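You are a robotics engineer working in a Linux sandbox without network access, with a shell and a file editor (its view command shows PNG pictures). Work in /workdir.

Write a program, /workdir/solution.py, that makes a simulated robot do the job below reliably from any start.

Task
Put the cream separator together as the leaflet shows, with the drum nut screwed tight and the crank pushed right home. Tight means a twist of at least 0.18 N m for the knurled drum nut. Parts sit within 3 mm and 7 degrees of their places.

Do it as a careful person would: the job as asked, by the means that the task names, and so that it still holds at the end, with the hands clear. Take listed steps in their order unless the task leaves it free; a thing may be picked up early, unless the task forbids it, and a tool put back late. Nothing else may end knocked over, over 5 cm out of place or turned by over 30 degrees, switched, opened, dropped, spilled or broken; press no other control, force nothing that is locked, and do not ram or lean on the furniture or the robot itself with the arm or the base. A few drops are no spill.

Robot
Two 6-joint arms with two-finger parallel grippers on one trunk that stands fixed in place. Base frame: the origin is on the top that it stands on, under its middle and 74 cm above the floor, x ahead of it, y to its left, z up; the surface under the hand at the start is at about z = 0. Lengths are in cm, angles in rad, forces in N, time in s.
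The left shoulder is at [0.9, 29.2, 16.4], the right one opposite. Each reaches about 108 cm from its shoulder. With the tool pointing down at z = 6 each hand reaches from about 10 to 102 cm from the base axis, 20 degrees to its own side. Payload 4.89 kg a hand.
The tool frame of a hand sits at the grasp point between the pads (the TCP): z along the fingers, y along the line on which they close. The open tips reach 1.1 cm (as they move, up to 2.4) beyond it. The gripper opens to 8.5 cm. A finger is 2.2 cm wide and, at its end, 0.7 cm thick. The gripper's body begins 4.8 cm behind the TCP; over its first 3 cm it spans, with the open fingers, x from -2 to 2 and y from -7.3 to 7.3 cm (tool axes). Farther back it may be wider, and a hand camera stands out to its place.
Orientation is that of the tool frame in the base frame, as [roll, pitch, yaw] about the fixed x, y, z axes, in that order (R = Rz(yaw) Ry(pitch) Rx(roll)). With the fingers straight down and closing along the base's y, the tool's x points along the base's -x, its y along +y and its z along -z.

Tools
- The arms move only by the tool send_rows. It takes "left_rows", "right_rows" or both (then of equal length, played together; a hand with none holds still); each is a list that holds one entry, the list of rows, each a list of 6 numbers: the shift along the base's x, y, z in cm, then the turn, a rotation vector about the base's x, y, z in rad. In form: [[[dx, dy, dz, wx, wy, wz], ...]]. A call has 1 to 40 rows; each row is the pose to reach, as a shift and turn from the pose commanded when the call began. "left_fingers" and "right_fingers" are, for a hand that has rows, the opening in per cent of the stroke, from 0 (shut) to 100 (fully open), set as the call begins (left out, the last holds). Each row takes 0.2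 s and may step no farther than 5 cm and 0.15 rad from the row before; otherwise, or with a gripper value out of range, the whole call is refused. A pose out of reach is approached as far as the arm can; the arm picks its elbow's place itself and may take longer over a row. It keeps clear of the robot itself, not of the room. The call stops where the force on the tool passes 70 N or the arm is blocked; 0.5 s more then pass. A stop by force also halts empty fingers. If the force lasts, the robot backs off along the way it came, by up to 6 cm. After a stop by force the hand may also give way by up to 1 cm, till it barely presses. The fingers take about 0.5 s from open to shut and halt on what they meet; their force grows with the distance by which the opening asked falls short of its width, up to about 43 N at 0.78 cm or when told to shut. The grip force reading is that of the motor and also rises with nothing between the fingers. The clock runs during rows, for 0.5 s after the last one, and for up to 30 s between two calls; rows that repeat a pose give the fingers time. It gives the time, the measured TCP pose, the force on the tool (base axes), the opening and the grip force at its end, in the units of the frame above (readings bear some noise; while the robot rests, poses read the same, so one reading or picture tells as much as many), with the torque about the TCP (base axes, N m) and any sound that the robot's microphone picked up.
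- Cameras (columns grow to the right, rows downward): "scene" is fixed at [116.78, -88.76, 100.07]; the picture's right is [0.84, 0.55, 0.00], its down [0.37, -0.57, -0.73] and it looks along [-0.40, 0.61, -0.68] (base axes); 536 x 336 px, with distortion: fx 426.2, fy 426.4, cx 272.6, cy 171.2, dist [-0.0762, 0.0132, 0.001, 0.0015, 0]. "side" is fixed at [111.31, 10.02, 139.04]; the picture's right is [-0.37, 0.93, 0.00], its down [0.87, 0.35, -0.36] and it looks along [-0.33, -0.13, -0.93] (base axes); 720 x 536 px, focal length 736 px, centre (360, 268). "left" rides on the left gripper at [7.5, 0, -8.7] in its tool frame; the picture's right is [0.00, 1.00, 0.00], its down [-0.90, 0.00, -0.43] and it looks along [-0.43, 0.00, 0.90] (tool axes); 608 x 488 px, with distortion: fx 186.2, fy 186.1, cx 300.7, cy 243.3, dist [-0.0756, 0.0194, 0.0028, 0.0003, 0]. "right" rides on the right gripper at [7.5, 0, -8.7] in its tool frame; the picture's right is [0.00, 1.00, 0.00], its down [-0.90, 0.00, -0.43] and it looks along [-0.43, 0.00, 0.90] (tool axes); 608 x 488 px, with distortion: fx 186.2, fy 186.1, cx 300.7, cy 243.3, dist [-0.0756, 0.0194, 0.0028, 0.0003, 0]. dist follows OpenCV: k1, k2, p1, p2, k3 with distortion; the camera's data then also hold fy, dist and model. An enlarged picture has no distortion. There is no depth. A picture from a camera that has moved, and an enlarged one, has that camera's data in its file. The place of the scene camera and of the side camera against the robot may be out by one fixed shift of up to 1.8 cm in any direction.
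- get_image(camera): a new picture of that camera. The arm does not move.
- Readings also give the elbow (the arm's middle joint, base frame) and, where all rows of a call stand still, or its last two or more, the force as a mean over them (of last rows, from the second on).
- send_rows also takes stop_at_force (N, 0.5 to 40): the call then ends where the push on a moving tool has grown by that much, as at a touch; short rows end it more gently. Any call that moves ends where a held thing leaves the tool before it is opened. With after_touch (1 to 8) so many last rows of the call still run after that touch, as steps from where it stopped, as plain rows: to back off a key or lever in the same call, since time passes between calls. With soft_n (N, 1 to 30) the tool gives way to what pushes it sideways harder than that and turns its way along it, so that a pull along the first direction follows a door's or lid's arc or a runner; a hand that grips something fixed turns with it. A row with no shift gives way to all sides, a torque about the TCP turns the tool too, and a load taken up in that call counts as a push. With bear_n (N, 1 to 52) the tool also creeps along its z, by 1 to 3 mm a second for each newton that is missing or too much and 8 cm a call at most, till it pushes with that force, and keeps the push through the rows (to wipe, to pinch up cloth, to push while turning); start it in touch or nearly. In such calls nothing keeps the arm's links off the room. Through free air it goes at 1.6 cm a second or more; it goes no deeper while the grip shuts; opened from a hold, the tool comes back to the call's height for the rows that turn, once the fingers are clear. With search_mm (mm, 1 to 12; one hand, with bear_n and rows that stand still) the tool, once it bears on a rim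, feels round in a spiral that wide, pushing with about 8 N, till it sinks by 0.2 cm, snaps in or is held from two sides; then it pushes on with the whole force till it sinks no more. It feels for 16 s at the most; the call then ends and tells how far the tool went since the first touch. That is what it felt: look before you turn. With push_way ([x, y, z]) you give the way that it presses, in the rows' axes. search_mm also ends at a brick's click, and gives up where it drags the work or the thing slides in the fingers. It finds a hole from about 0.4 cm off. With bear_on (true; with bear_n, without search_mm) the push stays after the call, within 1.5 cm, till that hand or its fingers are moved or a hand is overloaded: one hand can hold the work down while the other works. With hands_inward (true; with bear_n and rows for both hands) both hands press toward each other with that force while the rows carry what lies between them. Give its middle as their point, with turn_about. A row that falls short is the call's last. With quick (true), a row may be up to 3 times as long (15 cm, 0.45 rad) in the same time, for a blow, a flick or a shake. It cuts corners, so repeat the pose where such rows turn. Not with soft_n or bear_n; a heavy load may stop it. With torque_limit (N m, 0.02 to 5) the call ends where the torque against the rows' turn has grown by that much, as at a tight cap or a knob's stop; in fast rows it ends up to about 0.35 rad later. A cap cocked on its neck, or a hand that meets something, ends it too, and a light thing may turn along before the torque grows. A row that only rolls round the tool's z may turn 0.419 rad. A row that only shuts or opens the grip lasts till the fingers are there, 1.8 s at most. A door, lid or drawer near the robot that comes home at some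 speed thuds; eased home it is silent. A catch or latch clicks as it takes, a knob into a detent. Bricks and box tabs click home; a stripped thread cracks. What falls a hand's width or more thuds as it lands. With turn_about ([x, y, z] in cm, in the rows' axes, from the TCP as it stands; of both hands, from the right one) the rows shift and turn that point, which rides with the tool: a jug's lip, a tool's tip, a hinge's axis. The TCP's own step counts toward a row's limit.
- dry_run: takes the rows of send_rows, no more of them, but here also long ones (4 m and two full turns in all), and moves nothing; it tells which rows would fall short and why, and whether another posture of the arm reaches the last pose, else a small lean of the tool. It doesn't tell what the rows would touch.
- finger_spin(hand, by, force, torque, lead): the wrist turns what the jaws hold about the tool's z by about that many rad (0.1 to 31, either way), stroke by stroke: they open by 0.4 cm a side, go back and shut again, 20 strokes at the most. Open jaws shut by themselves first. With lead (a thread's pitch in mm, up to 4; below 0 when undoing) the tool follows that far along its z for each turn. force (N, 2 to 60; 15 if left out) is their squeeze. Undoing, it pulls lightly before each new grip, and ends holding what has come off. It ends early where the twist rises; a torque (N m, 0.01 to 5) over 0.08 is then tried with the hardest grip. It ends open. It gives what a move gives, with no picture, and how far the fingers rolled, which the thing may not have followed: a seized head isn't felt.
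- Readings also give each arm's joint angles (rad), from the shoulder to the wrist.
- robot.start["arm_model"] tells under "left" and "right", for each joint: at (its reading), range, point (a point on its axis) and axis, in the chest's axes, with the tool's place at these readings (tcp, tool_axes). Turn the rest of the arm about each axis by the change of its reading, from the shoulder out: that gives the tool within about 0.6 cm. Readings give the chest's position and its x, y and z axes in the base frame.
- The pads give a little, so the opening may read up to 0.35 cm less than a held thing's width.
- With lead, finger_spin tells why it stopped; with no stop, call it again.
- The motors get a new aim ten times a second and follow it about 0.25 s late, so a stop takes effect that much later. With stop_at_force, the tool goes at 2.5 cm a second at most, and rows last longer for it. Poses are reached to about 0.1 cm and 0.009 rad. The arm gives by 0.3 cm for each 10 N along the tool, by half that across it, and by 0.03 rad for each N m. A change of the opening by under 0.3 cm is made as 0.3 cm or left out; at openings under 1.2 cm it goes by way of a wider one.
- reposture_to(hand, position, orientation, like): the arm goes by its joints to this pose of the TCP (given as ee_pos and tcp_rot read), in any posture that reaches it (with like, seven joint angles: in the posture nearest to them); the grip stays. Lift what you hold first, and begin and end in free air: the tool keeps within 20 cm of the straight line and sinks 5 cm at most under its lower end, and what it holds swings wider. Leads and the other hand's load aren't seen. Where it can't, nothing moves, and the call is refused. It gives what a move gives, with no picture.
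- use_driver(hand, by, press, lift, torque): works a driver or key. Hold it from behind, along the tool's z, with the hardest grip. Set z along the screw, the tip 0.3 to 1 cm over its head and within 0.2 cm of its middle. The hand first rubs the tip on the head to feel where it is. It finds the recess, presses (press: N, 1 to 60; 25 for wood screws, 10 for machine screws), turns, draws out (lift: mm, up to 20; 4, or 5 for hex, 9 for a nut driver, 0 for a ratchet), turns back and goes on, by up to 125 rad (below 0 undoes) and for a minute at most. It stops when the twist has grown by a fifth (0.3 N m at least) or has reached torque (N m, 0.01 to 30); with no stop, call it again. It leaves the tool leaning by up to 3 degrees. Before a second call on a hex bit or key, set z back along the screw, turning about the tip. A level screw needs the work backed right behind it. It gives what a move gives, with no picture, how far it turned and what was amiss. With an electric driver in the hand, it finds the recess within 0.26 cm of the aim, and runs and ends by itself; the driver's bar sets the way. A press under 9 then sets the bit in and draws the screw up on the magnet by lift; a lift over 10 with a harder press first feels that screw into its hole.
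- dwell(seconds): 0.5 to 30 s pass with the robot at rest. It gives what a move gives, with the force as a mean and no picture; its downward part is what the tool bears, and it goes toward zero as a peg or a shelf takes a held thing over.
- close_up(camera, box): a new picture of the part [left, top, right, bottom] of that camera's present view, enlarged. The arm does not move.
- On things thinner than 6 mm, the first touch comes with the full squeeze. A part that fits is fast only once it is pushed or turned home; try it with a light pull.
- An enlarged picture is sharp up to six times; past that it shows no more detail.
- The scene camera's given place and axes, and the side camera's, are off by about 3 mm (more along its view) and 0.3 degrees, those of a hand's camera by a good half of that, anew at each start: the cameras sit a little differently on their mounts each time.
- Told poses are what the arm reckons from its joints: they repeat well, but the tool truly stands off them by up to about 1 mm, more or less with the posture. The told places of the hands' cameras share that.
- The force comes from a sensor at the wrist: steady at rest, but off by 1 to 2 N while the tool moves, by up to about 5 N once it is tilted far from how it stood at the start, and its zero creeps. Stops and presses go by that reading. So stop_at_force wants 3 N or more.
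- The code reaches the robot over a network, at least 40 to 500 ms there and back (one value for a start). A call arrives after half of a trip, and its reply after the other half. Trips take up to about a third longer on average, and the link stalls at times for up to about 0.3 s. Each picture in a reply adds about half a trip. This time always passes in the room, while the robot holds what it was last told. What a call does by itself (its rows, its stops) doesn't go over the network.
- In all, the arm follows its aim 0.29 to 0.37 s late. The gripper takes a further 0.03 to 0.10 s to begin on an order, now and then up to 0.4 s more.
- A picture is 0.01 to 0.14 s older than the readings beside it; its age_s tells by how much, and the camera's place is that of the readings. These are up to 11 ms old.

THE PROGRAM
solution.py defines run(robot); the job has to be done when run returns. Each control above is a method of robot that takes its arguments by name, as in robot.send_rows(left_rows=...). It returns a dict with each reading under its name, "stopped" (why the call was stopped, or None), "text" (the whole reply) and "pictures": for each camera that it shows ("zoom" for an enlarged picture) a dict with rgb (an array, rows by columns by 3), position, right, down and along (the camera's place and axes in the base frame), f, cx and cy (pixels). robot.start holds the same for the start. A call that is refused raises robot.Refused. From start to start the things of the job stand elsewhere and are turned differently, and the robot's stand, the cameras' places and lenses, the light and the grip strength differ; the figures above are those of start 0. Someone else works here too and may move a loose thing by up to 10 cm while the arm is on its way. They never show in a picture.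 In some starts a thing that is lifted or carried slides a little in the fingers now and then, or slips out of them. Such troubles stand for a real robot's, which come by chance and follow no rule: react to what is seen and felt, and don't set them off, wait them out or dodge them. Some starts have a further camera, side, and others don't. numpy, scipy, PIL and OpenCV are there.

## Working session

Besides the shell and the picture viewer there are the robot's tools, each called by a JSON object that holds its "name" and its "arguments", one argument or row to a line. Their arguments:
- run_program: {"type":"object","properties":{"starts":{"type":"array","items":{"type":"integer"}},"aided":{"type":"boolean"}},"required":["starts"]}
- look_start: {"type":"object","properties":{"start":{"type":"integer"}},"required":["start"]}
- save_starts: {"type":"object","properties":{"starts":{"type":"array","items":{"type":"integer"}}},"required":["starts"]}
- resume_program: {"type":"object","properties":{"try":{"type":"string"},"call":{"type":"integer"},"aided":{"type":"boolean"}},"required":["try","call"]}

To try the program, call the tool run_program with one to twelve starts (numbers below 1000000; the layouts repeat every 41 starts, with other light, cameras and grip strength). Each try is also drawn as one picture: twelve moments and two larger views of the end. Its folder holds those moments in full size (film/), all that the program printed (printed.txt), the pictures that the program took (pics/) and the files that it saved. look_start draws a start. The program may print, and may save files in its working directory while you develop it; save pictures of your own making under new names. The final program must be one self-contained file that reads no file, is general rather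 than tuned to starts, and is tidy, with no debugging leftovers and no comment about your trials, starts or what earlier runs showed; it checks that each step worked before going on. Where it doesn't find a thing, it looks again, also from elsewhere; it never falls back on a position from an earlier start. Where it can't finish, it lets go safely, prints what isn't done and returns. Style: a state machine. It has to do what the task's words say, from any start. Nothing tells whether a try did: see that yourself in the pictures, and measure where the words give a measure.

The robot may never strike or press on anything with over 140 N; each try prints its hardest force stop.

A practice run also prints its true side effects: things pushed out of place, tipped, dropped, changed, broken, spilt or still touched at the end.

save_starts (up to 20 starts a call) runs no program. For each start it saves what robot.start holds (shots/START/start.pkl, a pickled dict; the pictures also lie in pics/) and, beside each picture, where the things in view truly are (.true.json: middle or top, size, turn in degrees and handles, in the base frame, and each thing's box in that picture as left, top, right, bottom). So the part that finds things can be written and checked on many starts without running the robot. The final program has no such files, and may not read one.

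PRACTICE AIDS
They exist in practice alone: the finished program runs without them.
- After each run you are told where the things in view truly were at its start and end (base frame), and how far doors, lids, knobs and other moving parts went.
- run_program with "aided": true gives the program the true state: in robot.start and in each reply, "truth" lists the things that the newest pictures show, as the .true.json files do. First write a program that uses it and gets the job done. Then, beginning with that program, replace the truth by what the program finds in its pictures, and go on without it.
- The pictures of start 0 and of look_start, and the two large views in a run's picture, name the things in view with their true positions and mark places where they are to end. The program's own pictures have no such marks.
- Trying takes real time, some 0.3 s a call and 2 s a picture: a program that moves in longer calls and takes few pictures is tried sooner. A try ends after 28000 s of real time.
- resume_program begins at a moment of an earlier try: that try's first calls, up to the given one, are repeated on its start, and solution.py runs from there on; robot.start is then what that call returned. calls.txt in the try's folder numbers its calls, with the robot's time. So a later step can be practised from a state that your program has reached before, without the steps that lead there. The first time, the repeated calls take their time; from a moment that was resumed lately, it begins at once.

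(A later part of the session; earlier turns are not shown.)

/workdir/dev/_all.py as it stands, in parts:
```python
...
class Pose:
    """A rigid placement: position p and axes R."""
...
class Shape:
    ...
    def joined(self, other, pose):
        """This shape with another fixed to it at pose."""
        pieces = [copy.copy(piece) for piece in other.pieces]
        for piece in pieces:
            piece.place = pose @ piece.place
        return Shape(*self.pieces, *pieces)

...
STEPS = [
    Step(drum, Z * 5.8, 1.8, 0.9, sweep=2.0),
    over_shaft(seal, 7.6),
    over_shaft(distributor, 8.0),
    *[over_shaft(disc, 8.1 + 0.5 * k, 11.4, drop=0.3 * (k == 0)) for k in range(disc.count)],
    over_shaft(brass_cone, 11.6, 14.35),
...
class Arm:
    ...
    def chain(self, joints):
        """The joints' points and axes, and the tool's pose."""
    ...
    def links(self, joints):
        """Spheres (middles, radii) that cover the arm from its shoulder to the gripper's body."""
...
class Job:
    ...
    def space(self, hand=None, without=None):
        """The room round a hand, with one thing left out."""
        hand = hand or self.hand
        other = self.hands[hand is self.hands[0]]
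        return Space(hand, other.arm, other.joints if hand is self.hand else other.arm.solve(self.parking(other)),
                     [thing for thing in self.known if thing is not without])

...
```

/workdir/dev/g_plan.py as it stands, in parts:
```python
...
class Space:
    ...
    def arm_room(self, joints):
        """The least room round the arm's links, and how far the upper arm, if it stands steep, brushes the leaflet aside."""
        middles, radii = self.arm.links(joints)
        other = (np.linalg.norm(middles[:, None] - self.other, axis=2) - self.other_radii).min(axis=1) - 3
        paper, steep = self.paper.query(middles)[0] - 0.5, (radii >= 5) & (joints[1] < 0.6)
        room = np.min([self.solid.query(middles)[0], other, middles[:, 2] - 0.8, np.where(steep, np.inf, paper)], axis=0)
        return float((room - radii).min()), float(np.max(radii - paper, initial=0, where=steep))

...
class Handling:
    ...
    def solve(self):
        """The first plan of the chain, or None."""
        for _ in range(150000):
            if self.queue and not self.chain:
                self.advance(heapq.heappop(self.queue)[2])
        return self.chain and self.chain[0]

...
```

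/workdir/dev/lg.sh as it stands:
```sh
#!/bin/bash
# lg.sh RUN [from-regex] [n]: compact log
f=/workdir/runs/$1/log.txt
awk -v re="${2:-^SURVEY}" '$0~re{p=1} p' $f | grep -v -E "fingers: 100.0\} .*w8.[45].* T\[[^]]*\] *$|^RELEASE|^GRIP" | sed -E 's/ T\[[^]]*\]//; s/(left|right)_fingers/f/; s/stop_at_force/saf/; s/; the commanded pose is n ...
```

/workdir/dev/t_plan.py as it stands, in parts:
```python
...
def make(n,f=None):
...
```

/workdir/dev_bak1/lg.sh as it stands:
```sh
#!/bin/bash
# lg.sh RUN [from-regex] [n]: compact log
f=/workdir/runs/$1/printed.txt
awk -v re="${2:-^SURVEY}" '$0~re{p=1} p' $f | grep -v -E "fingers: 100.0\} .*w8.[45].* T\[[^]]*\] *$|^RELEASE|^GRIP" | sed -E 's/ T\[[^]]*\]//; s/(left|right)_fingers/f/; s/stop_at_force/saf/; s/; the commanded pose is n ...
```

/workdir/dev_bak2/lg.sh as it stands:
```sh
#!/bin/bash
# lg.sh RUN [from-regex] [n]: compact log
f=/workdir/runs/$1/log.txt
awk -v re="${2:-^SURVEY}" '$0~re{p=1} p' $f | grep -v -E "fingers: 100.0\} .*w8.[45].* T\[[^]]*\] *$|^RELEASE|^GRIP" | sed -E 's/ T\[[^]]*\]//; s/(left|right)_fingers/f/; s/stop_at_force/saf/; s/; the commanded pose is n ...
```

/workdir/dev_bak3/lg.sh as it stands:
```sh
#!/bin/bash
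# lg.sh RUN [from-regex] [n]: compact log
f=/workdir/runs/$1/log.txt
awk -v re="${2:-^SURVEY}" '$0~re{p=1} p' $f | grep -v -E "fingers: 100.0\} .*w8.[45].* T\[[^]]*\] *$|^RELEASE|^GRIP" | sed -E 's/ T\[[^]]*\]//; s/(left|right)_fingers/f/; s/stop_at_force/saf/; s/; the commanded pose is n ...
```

View /tmp/b.png

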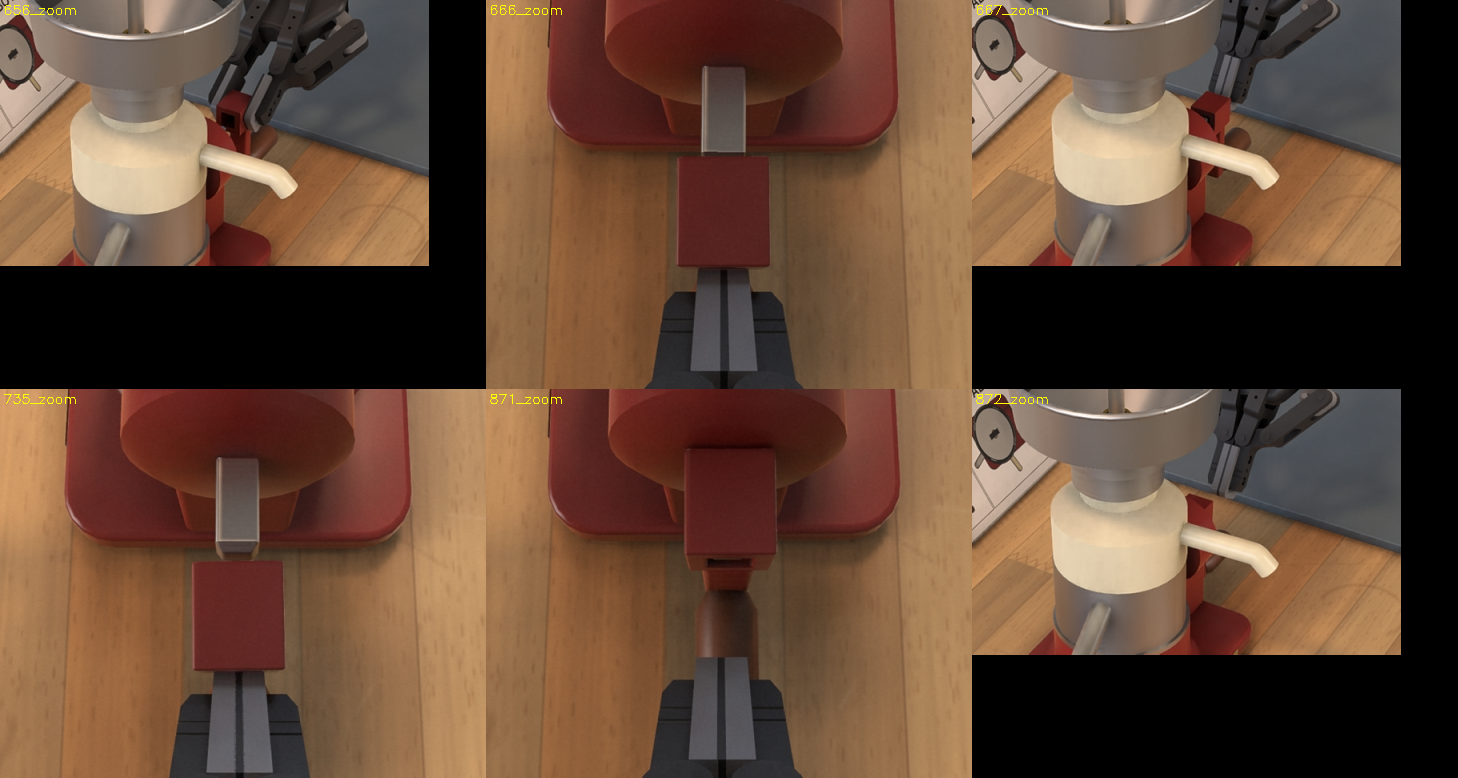

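```bash
cd /workdir/runs; for r in 037_*; do echo "== $r"; awk '/^[A-Z]/{st=$0} /leant|hardest press|arm touched|blocked|force passed|stopped.*force on/{ m=$0; sub(/.*T\[[^]]*\]/,"",m); sub(/load \[[^]]*\] y[-0-9]+ t[0-9.]+/,"",m); if(m!=last){p=$0; sub(/ w[0-9].*/,"",p); sub(/\{.*\}/,"",p); print st, p, m}; last=m}' $r/log.txt | sed -E 's/ +/ /g' | cut -c1-230 | head -7; done
```

```text
== 037_start0
== 037_start12
== 037_start13
CARRY crank right t=1122 c413 c415 -> [44.06, 24.01, 9.27] the right upper arm leant on something, up to 13 N
INSERT crank right t=1132 c418 c419 -> [43.92, 22.89, 8.89] the right upper arm leant on something, up to 18 N
== 037_start20
== 037_start21
== 037_start25
TIGHTEN drum nut right t=4671 c681 c688 finger_spin -> [47.71, 7.25, 18.18] stopped: the force on the tool passed its limit at 70 N (the readings are from after the stop); the commanded pose is now the measured one | fingers rolle
== 037_start28
APPROACH crank left t=1094 c421 c425 -> [45.31, -11.06, 11.77] the left forearm leant on something, up to 74 N | hardest press of base, trunk or arm so far: 73 N | stopped in row 15 (left hand): the arm was blocked (forearm on som
APPROACH crank left t=1094 c421 c426 -> [46.05, -14.95, 11.81] hardest press of base, trunk or arm so far: 73 N
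== 037_start3
== 037_start31
APPROACH crank right t=1321 c450 c453 -> [47.0, -3.95, 8.12] the right forearm leant on something, up to 10 N
APPROACH crank right t=1479 c487 c490 -> [40.34, -0.27, 7.71] the right forearm leant on something, up to 14 N
GRIP crank right t=1491 c491 c492 -> [43.33, 0.38, 6.02] the right forearm leant on something, up to 6 N
== 037_start7
```

```bash
cd /workdir/dev; cat d_arm.py; for s in 0 3 7 12 13 20 21 25 28 31; do grep -o -E "stand \[[^]]*\] y[-0-9]+|leaflet \[[^]]*\] y[-0-9]+ t[0-9.]+ [0-9.]+" ../runs/037_start$s/log.txt | head -2 | tr '\n' ' '; echo " $s"; done
```

```text
# -------------------------------------------------------------------- arms

class Arm:
    """An arm's kinematics, from the model that the robot gives."""

    JOINTS = [0, 1, 3, 4, 5, 6]

    def __init__(self, start, side):
        model = start["arm_model"][side]
        chest = Pose(start["chest position"], np.transpose(start["chest axes"]))
        self.home = np.array(model["at"])[self.JOINTS]
        self.low, self.high = np.array(model["range"])[self.JOINTS].T
        self.points = chest(np.array(model["point"])[self.JOINTS])
        self.axes = unit(np.array(model["axis"])[self.JOINTS]) @ chest.R.T
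        axes = Rotation.from_matrix(np.transpose(model["tool_axes"])).as_matrix()
        self.tool = chest @ Pose(model["tcp"], axes)

    def chain(self, joints):
        """The joints' points and axes, and the tool's pose."""
        R, shift, points, axes = np.eye(3), np.zeros(3), [], []
        for point, axis, angle in zip(self.points, self.axes, joints - self.home):
            points.append(R @ point + shift)
            axes.append(R @ axis)
            R = R @ turn(axis * angle)
            shift = points[-1] - R @ point
        return np.array(points), np.array(axes), Pose(shift, R) @ self.tool

    def solve(self, goal, seed=None):
        """Joint angles for a pose of the tool, with the elbow up, or None."""
        if seed is None:
            upright_goal = Pose(goal.p - 24 * goal.axis - 24 * Z, swing(goal.axis, -Z) @ goal.R)
            seed = self.home.copy()
            swung = heading(upright_goal.p - self.points[0]) - heading(self.tool.p - self.points[0])
            seed[0] += swung * self.axes[0, 2]
            seed[5] += (upright_goal.yaw - self.tool.yaw - swung) * self.axes[5, 2]
        joints = np.array(seed, float)
        for _ in range(25):
            points, axes, tool = self.chain(joints)
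            error = np.r_[(goal.p - tool.p) / 30, cv2.Rodrigues(goal.R @ tool.R.T)[0].ravel()]
            if np.abs(error).max() < 1e-3:
                joints[5] = wrap(joints[5])
                inside = (joints > self.low + 0.06).all() and (joints < self.high - 0.06).all()
                sound = joints[2] > 0.35 and np.sin(joints[4]) * np.sign(self.home[4]) > 0.3
                return joints if inside and sound else None
            J = np.c_[np.cross(axes, tool.p - points) / 30, axes].T
            step = np.linalg.solve(J.T @ J + 1e-4 * np.eye(6), J.T @ error)
            joints += step / max(1.0, np.abs(step).max() / 0.5)
        return None

    def links(self, joints):
        """Spheres (middles, radii) that cover the arm from its shoulder to the gripper's body."""
        (base, shoulder, elbow, wrist1, wrist2, flange), _, tool = self.chain(joints)
        side = unit(shoulder - base)
        forearm, wrist3 = elbow - 13.1 * side, flange - 10 * tool.axis
        capsules = [(base, shoulder + 2 * side, 6), (shoulder, elbow, 5), (elbow + side, forearm + 2 * side, 5.5),
                    (forearm, wrist1, 4.2), (wrist1 - 2 * side, wrist2, 4.5), (wrist2, wrist3, 4.5),
                    (wrist3 - 2 * tool.axis, flange, 4.4)]
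        spheres = np.vstack([np.c_[np.linspace(a, b, n), np.full(n, radius)] for a, b, radius in capsules
                             for n in [int(np.linalg.norm(b - a) / 2.5) + 2]])
        return spheres[:, :3], spheres[:, 3]

stand [50.36, 10.17, -0.01] y-86 leaflet [32.57, 4.56, 0.08] y-1 t0.0 0.44  0
stand [50.31, 8.66, 0.05] y25 leaflet [27.06, 0.05, -0.03] y-3 t0.0 0.43  3
stand [55.23, 8.99, 0.05] y94 leaflet [37.8, 7.13, 0.01] y-0 t0.0 0.27  7
stand [44.95, 7.27, 0.03] y89 leaflet [26.79, 5.88, -0.01] y-3 t0.0 0.21  12
stand [43.89, 9.71, -0.01] y90 leaflet [27.1, 7.97, 0.0] y-0 t0.0 0.35  13
stand [54.77, 4.28, -0.01] y90 leaflet [37.13, 5.29, 0.07] y2 t0.0 0.32  20
stand [53.91, -5.79, -0.07] y91 leaflet [37.98, -5.47, 0.0] y-1 t0.0 0.34  21
stand [47.66, 7.14, 0.04] y103 leaflet [27.52, 3.28, -0.02] y0 t0.0 0.21  25
stand [42.58, 6.93, 0.03] y-25 leaflet [27.32, 0.03, 0.04] y-2 t0.0 0.47  28
stand [60.15, 14.4, -0.05] y1 leaflet [37.28, 13.24, -0.02] y-0 t0.0 0.29  31
```

```bash
cd /workdir/dev; W=250 ./lg.sh 037_start28 "^APPROACH crank left t=1094" 12 | grep -v "fit machine"; grep -B3 "^APPROACH crank left t=1094" ../runs/037_start28/log.txt | cut -c1-200; W=200 ./lg.sh 037_start31 "^APPROACH crank right t=1479" 14 | grep -v "fit machine";  grep -B2 -A4 "^CARRY crank right t=1122" ../runs/037_start13/log.txt | cut -c1-200; cat t_route.py | head -30; ls ../runs/037_start28/film
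```

```text
APPROACH crank left t=1094 c421
 c422  {f: 18.82} -> [48.67,-11.31,15.18] w1.60 F[1.4,0.2,0.5]  
 c423  {f: 18.82} -> [46.23,-14.62,9.38] w1.60 F[1.3,1.0,0.6]  
 fit crank s0.72 n283 d[-0.0,0.0,-0.16] -> [45.34,-16.83,1.67] y90 t89.8 err [-0.03,-0.01,-0.11] t90 #196
 c425  {} -> [45.31,-11.06,11.77] w1.60 F[1.8,0.1,1.6]  the left forearm leant on something,up to 74 N | hardest press of base,trunk or arm so far: 73 N | stopped in row 15 (left hand): the arm was blocked (forearm on something outside)
 c426  {} -> [46.05,-14.95,11.81] w1.60 F[1.1,0.9,0.0]  hardest press of base,trunk or arm so far: 73 N
 fit crank s0.69 n540 d[0.07,0.01,0.05] -> [45.41,-16.82,1.72] y90 t89.7 err [0.03,-0.0,-0.07] t90 #197
 plan left cost 4.00 lean 25 [43.51,-14.87,3.54] j [0.7,0.8,1.3,1.7,1.3,0.6] cpu 2.4
 c428  {f: 18.82} -> [45.26,-14.87,7.6] w1.60 F[0.6,1.3,0.6]  hardest press of base,trunk or arm so far: 73 N
 c429  {f: 18.82} -> [45.16,-14.86,7.09] w1.60 F[1.2,0.5,1.1]  hardest press of base,trunk or arm so far: 73 N
 c430  {saf: 4.0} -> [43.45,-14.85,3.53] w1.60 F[1.2,0.6,0.3]  hardest press of base,trunk or arm so far: 73 N
 c431  {f: 0.0} -> [43.46,-14.85,3.54] w0.88 F[1.4,0.7,0.7]  hardest press of base,trunk or arm so far: 73 N
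      fit machine s0.31 n130 d[0.0, 0.0, 0.0] -> [42.59, 6.75, 0.06] y-25 t0.0  #195
CHOOSE crank right t=1086 c420
      plan left cost 4.62 lean 26 [43.47, -14.83, 3.61] j [0.7, 0.7, 1.3, 1.7, 1.3, -2.5] cpu 2.2
APPROACH crank left t=1094 c421
APPROACH crank right t=1479 c487
 c488  {f: 35.29} -> [43.34,2.26,7.67] w3.04 F[-1.2,1.9,0.8]  
 fit crank s0.51 n314 d[-0.03,-0.15,0.05] -> [48.38,-7.42,1.69] y90 t90.6 err [-0.04,-0.13,-0.15] t90 #213
 c490  {} -> [40.34,-0.27,7.71] w3.04 F[-1.7,2.5,0.2]  the right forearm leant on something,up to 14 N
 fit crank s0.45 n584 d[0.0,0.05,0.03] -> [48.38,-7.37,1.73] y90 t90.2 err [-0.03,-0.08,-0.0] t90 #214
 plan right cost 15.92 lean 44 [43.37,-2.1,3.54] j [0.8,0.7,1.5,1.6,2.1,-0.6] cpu 5.1
 c492  {f: 35.29} -> [43.33,0.38,6.02] w3.04 F[-1.8,2.7,1.3]  the right forearm leant on something,up to 6 N
 c493  {saf: 4.0} -> [43.31,-2.09,3.59] w3.04 F[-1.4,2.7,1.6]  
 c494  {f: 0.0} -> [43.31,-2.08,3.6] w2.00 F[-1.6,2.9,1.8]  
CARRY crank right t=1506 c495
 plan right cost 15.92 lean 44 [43.37,-2.1,3.54] j [0.8,0.7,1.5,1.6,2.1,-0.6] cpu 0.0
SET_DOWN crank right t=1506 c495
 c496  {} -> [45.71,-4.47,7.85] w0.00 F[-2.2,2.9,1.0] load [49.77,-10.81,7.1] y77 t75.3 stopped in row 6 (right hand): the held thing left the tool
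 c497  {f: 0.0} -> [45.7,-4.46,7.84] w0.00 F[-2.2,2.8,1.0] load [49.77,-10.79,7.09] y78 t75.3 
    c411  {stop_at_force: 4.0} -> [40.96, -26.55, 3.68] w3.00 F[-0.1, -1.5, -1.4] T[-0.02, -0.07, 0.11]  
    c412  {right_fingers: 0.0} -> [40.96, -26.55, 3.69] w2.00 F[-0.3, -1.8, -1.1] T[0.03, -0.07, 0.15]  
CARRY crank right t=1122 c413
    c415  {} -> [44.06, 24.01, 9.27] w2.00 F[-0.8, -2.8, -1.6] T[0.25, -0.1, 0.07] load [44.09, 21.77, 7.75] y90 t0.1 the right upper arm leant on something, up to 13 N
      plan right cost 1.63 lean 30 [43.94, 21.66, 9.19] j [0.9, 1.0, 0.7, 1.3, 1.9, -0.5] cpu 0.7
AIM crank right t=1132 c415
      fit machine s0.43 n573 d[0.02, 0.36, -0.17] -> [43.93, 9.78, 0.0] y90 t0.0  #209
import sys; sys.argv=[sys.argv[0]]+sys.argv[1:]
import t_plan as T
from t_plan import *
_pr=G['plan_route']
def pr(space,goal,opening,joints=None):
    r=_pr(space,goal,opening,joints)
    if r is None:
        hand,arm=space.hand,space.arm; j=arm.solve(goal,joints)
        print('NOROUTE',hand.side,hand.held and hand.held.part.name,np.round(hand.pose.p),np.round(hand.joints,1),'->',np.round(goal.p),None if j is None else np.round(j,1))
        if j is not None:
            body=gripper(max(opening,hand.opening)).points[::7]
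            if hand.held: body=np.vstack([body,hand.hold(hand.held.shape.points[::3])])
            print('  allowed',max(space.arm_room(e)[1] for e in (hand.joints,j))+.5)
            for nm,P,seed in (('a',hand.pose,hand.joints),('b',goal,j)):
                o=[]
                for rise in (0,2,4.5,8,12,17,23,30):
                    seed=arm.solve(P.shifted(Z*rise),seed)
                    if seed is None: o.append('x'); break
                    o.append('%g:%.1f/%.1f/%.1f'%(rise,space.room(P.shifted(Z*rise)(body)),*space.arm_room(seed)))
                print('  ',nm,' '.join(o))
            for rise in (8,17,23):
                ja,jb=arm.solve(hand.pose.shifted(Z*rise),hand.joints),arm.solve(goal.shifted(Z*rise),j)
                if ja is not None and jb is not None: print('   mid',rise,' '.join('%.1f/%.1f/%.1f'%(space.room(arm.chain(q)[2](body)),*space.arm_room(q)) for q in np.linspace(ja,jb,7)[1:-1]))
    return r
T.plan_route=pr
for n in sys.argv[1:]: job(int(n))
00_0s.png
01_33s.png
02_74s.png
03_132s.png
04_197s.png
05_248s.png
06_356s.png
07_445s.png
08_619s.png
09_816s.png
10_1071s.png
11_1165s.png
```

```bash
cd /workdir/dev; sed -n 1,42p t_plan.py; cat > t_lean.py <<'E'
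from t_plan import *
import re
def where(n,side,p,j,done=19):
    job=make(n,'/workdir/runs/037_start%d/found.pkl'%n)
    for s in STEPS[:done]: job.machine.shape=job.machine.shape.joined(s.part.shape,s.seat)
    job.loose=[]
    h=[h for h in job.hands if h.side==side][0]; job.hand=h
    sp=job.space(); j=np.array(j); tool=h.arm.chain(j)[2]
    j=h.arm.solve(Pose(p,tool.R),j); m,r=h.arm.links(j)
    d=sp.paper.query(m)[0]-r; i=d.argmin(); e=sp.solid.query(m)[0]-r; k=e.argmin()
    print(n,np.round(j,2),'paper %.1f sphere %d/%d r%.1f'%(d[i],i,len(m),r[i]),np.round(m[i],1),np.round(sp.paper.data[sp.paper.query(m[i])[1]],1),'solid %.1f r%.1f'%(e[k],r[k]),np.round(m[k],1),sp.arm_room(j))
where(13,'right',[43.92,22.89,8.89],[0.9,1.0,0.7,1.3,1.9,-0.5])
where(13,'right',[44.06,24.01,9.27],[0.9,1.0,0.7,1.3,1.9,-0.5])
where(31,'right',[43.33,0.38,6.02],[0.8,0.7,1.5,1.6,2.1,-0.6])
E
python3 t_lean.py
```

```text
# offline planning test on surveyed layouts
import os; os.environ['OMP_NUM_THREADS']='1'; os.environ['OPENBLAS_NUM_THREADS']='1'
import sys; sys.path.insert(0,'/workdir/dev')
from ut import *
globals().update(G:=lib('a_geom.py','b_parts.py','b_table.py','c_vis.py','f_find.py','d_arm.py','e_hand.py','g_plan.py','h_job.py'))
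import pickle,time
from multiprocessing import Pool
class Fake:
    class Refused(Exception): pass
    def __init__(s,n): s.start=pickle.load(open(f'/workdir/shots/{n%41}/start.pkl','rb'))
def put(h,P,j=None):
    j=h.arm.solve(P,j); L=h.link.last=dict(h.link.last)
    L[h.side+'_ee_pos']=P.p; L[h.side+'_tcp_rot']=Rotation.from_matrix(P.R).as_euler('xyz'); L[h.side+'_joint angles']=np.insert(j,2,0)
def make(n,f=None):
    J=Job(Fake(n)); PB={p.name:p for p in PARTS+FIXTURES+[stand]}
    th=[Thing(PB[nm],Pose(p,R),s) for nm,p,R,s in pickle.load(open(f or f'/workdir/surveys/{n}_found.pkl','rb'))]
    J.fixtures=[t for t in th if t.part in FIXTURES]; J.machine=[t for t in th if t.part is stand][0]; J.loose=[t for t in th if t.part in PARTS]
    for t in J.fixtures+[J.machine]: t.pose.p[2]=0
    if not f: J.fixtures+=[Thing(pedestal,t.pose) for t in J.fixtures if t.part is tray]
    u=np.vstack([t.points[:,:2] for t in th if t.part is not tub]); J.bench=np.array([u.min(0)-[0,4],u.max(0)+[0,4]])
    for h in J.hands: put(h,J.parking(h))
    if not f:
        P={t.part:t for t in J.fixtures}; P[mat].pose.p[0]=P[tray].pose.p[0]+12.5; J.fixtures.append(Thing(tub,P[mat].pose.shifted([-24,23,0])))
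        if n in (7,13): P[leaflet].pose.p[1]={7:6.9,13:8.4}[n]
    sp=J.space()
    for t in J.loose:
        lv=min((0,.8,1.7),key=lambda z:abs(z-t.pose.p[2]))
        if t.pose.tilt<.07: t.pose=Pose([*t.pose.p[:2],lv],swing(t.pose.axis,Z)@t.pose.R)
        else: t.pose=t.pose.shifted(-Z*sp.headroom(t.points))
    def travel(goal,opening=None,joints=None):
        legs=plan_route(J.space(),goal,opening or 0.,joints)
        if legs is None: J.log.append('NOROUTE'); 
        put(J.hand,goal,joints); return True
    J.travel=travel; J.log=[]
    return J
def job(n):
    J=make(n); out=[]; T0=time.time()
    for s in STEPS[:int(os.environ.get('K',0))]:
        J.machine.shape=J.machine.shape.joined(s.part.shape,s.seat); J.loose.remove([t for t in J.loose if t.part is s.part][0]); J.done+=1
    while J.done<len(STEPS):
        t0=time.time(); J.log=[]; st=J.choose(); name=J.step.part.name[:7]
        if st is State.APPROACH:
13 [ 0.96  1.02  0.67  1.27  1.88 -0.44] paper 3.8 sphere 19/69 r5.0 [ 13.9 -20.5  30. ] [ 11.8 -12.9  26.2] solid 3.9 r4.2 [45.8 10.7 35.1] (3.292445163256536, 0.0)
13 [ 0.97  1.06  0.58  1.22  1.87 -0.44] paper 3.0 sphere 19/69 r5.0 [ 14.1 -20.   29.1] [ 11.8 -12.9  26.2] solid 3.9 r4.2 [46.  11.8 35.1] (2.519555129398748, 0.0)
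31 [ 0.82  0.68  1.43  1.51  2.09 -0.58] paper 8.7 sphere 68/69 r4.4 [43.  10.3 16.1] [31.8 10.1  9.5] solid 6.1 r4.4 [43.  10.3 16.1] (6.139643286885725, 0.0)
```

```bash
cd /workdir/runs; ls 037_start13/film 037_start31/film | tr '\n' ' '; python3 ../dev/ut.py /tmp/b.png 2 1.0 037_start13/film/1[01]_*.png 037_start31/film/1[01]_*.png; python3 -c "
import cv2; print(cv2.imread('/tmp/b.png').shape)"
```

```text
037_start13/film: 00_0s.png 01_46s.png 02_73s.png 03_143s.png 04_186s.png 05_270s.png 06_337s.png 07_474s.png 08_620s.png 09_879s.png 10_1046s.png 11_1188s.png  037_start31/film: 00_0s.png 01_40s.png 02_83s.png 03_167s.png 04_243s.png 05_353s.png 06_556s.png 07_766s.png 08_1063s.png 09_1261s.png 10_1488s.png 11_1690s.png (800, 1280, 3)
```

View /tmp/b.png

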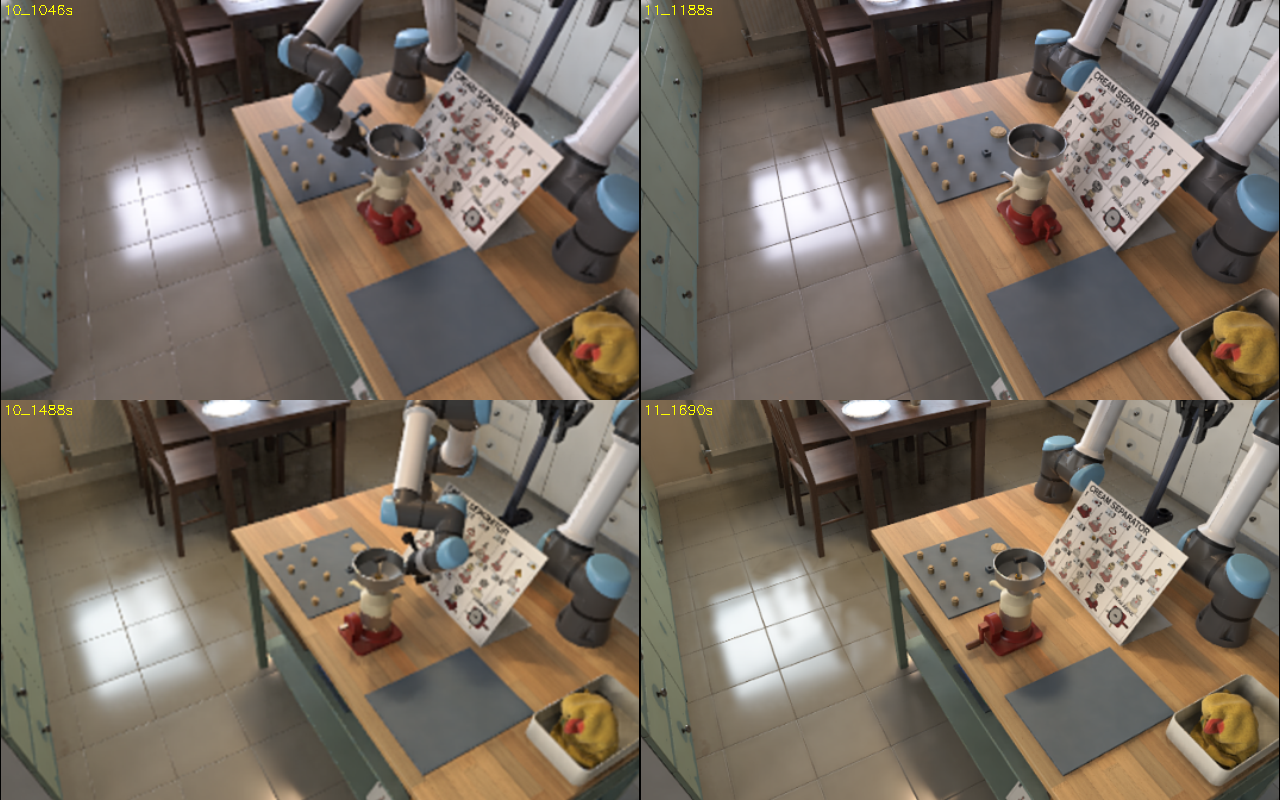

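```bash
cd /workdir; cp -r dev dev_bak4; cd dev
cat a_geom.py | sed -n 1,95p
```

```text
"""Puts the cream separator together as its leaflet shows.

Lengths are in cm, angles in rad, forces in N, all in the robot's base frame.
"""
import copy
import enum
import functools
import heapq
import itertools

import cv2
import numpy as np
from scipy.spatial import ConvexHull, cKDTree
from scipy.spatial.transform import Rotation

# ---------------------------------------------------------------- geometry

X, Y, Z = np.eye(3)
DOWN = np.diag([-1.0, 1.0, -1.0])  # the tool's axes with the fingers straight down


def unit(v):
    v = np.asarray(v, float)
    return v / np.maximum(np.linalg.norm(v, axis=-1, keepdims=True), 1e-12)


def wrap(angle, period=2 * np.pi):
    return (angle + period / 2) % period - period / 2


def heading(v):
    return float(np.arctan2(v[1], v[0]))


def level(angle):
    """The level unit vector with this heading."""
    return np.array([np.cos(angle), np.sin(angle), 0.0])


def turn(rotvec):
    return cv2.Rodrigues(np.asarray(rotvec, float).reshape(3, 1))[0]


def rotvec_of(R):
    return Rotation.from_matrix(R).as_rotvec()


def swing(a, b):
    """The smallest turn that takes direction a to direction b."""
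    a, b = unit(a), unit(b)
    axis = np.cross(a, b)
    if np.linalg.norm(axis) < 1e-9:
        axis = np.cross(a, X if abs(a[0]) < 0.9 else Y)
    return turn(unit(axis) * np.arctan2(np.linalg.norm(np.cross(a, b)), a @ b))


class Pose:
    """A rigid placement: position p and axes R."""

    def __init__(self, p=(0, 0, 0), R=np.eye(3)):
        self.p, self.R = np.array(p, float), np.array(R, float)

    def __matmul__(self, other):
        return Pose(self.p + self.R @ other.p, self.R @ other.R)

    def __call__(self, points):
        return np.asarray(points, float) @ self.R.T + self.p

    def inv(self):
        return Pose(-self.R.T @ self.p, self.R.T)

    def shifted(self, d):
        return Pose(self.p + d, self.R)

    def turned(self, R, about=None):
        about = self.p if about is None else np.asarray(about, float)
        return Pose(about + R @ (self.p - about), R @ self.R)

    def toward(self, other, share):
        return Pose(self.p + share * (other.p - self.p), turn(share * rotvec_of(other.R @ self.R.T)) @ self.R)

    @property
    def axis(self):
        return self.R[:, 2]

    @property
    def yaw(self):
        return heading(self.R[:, 0])

    @property
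    def tilt(self):
        return float(np.arccos(np.clip(self.R[2, 2], -1, 1)))


def upright(p, yaw=0.0):
```

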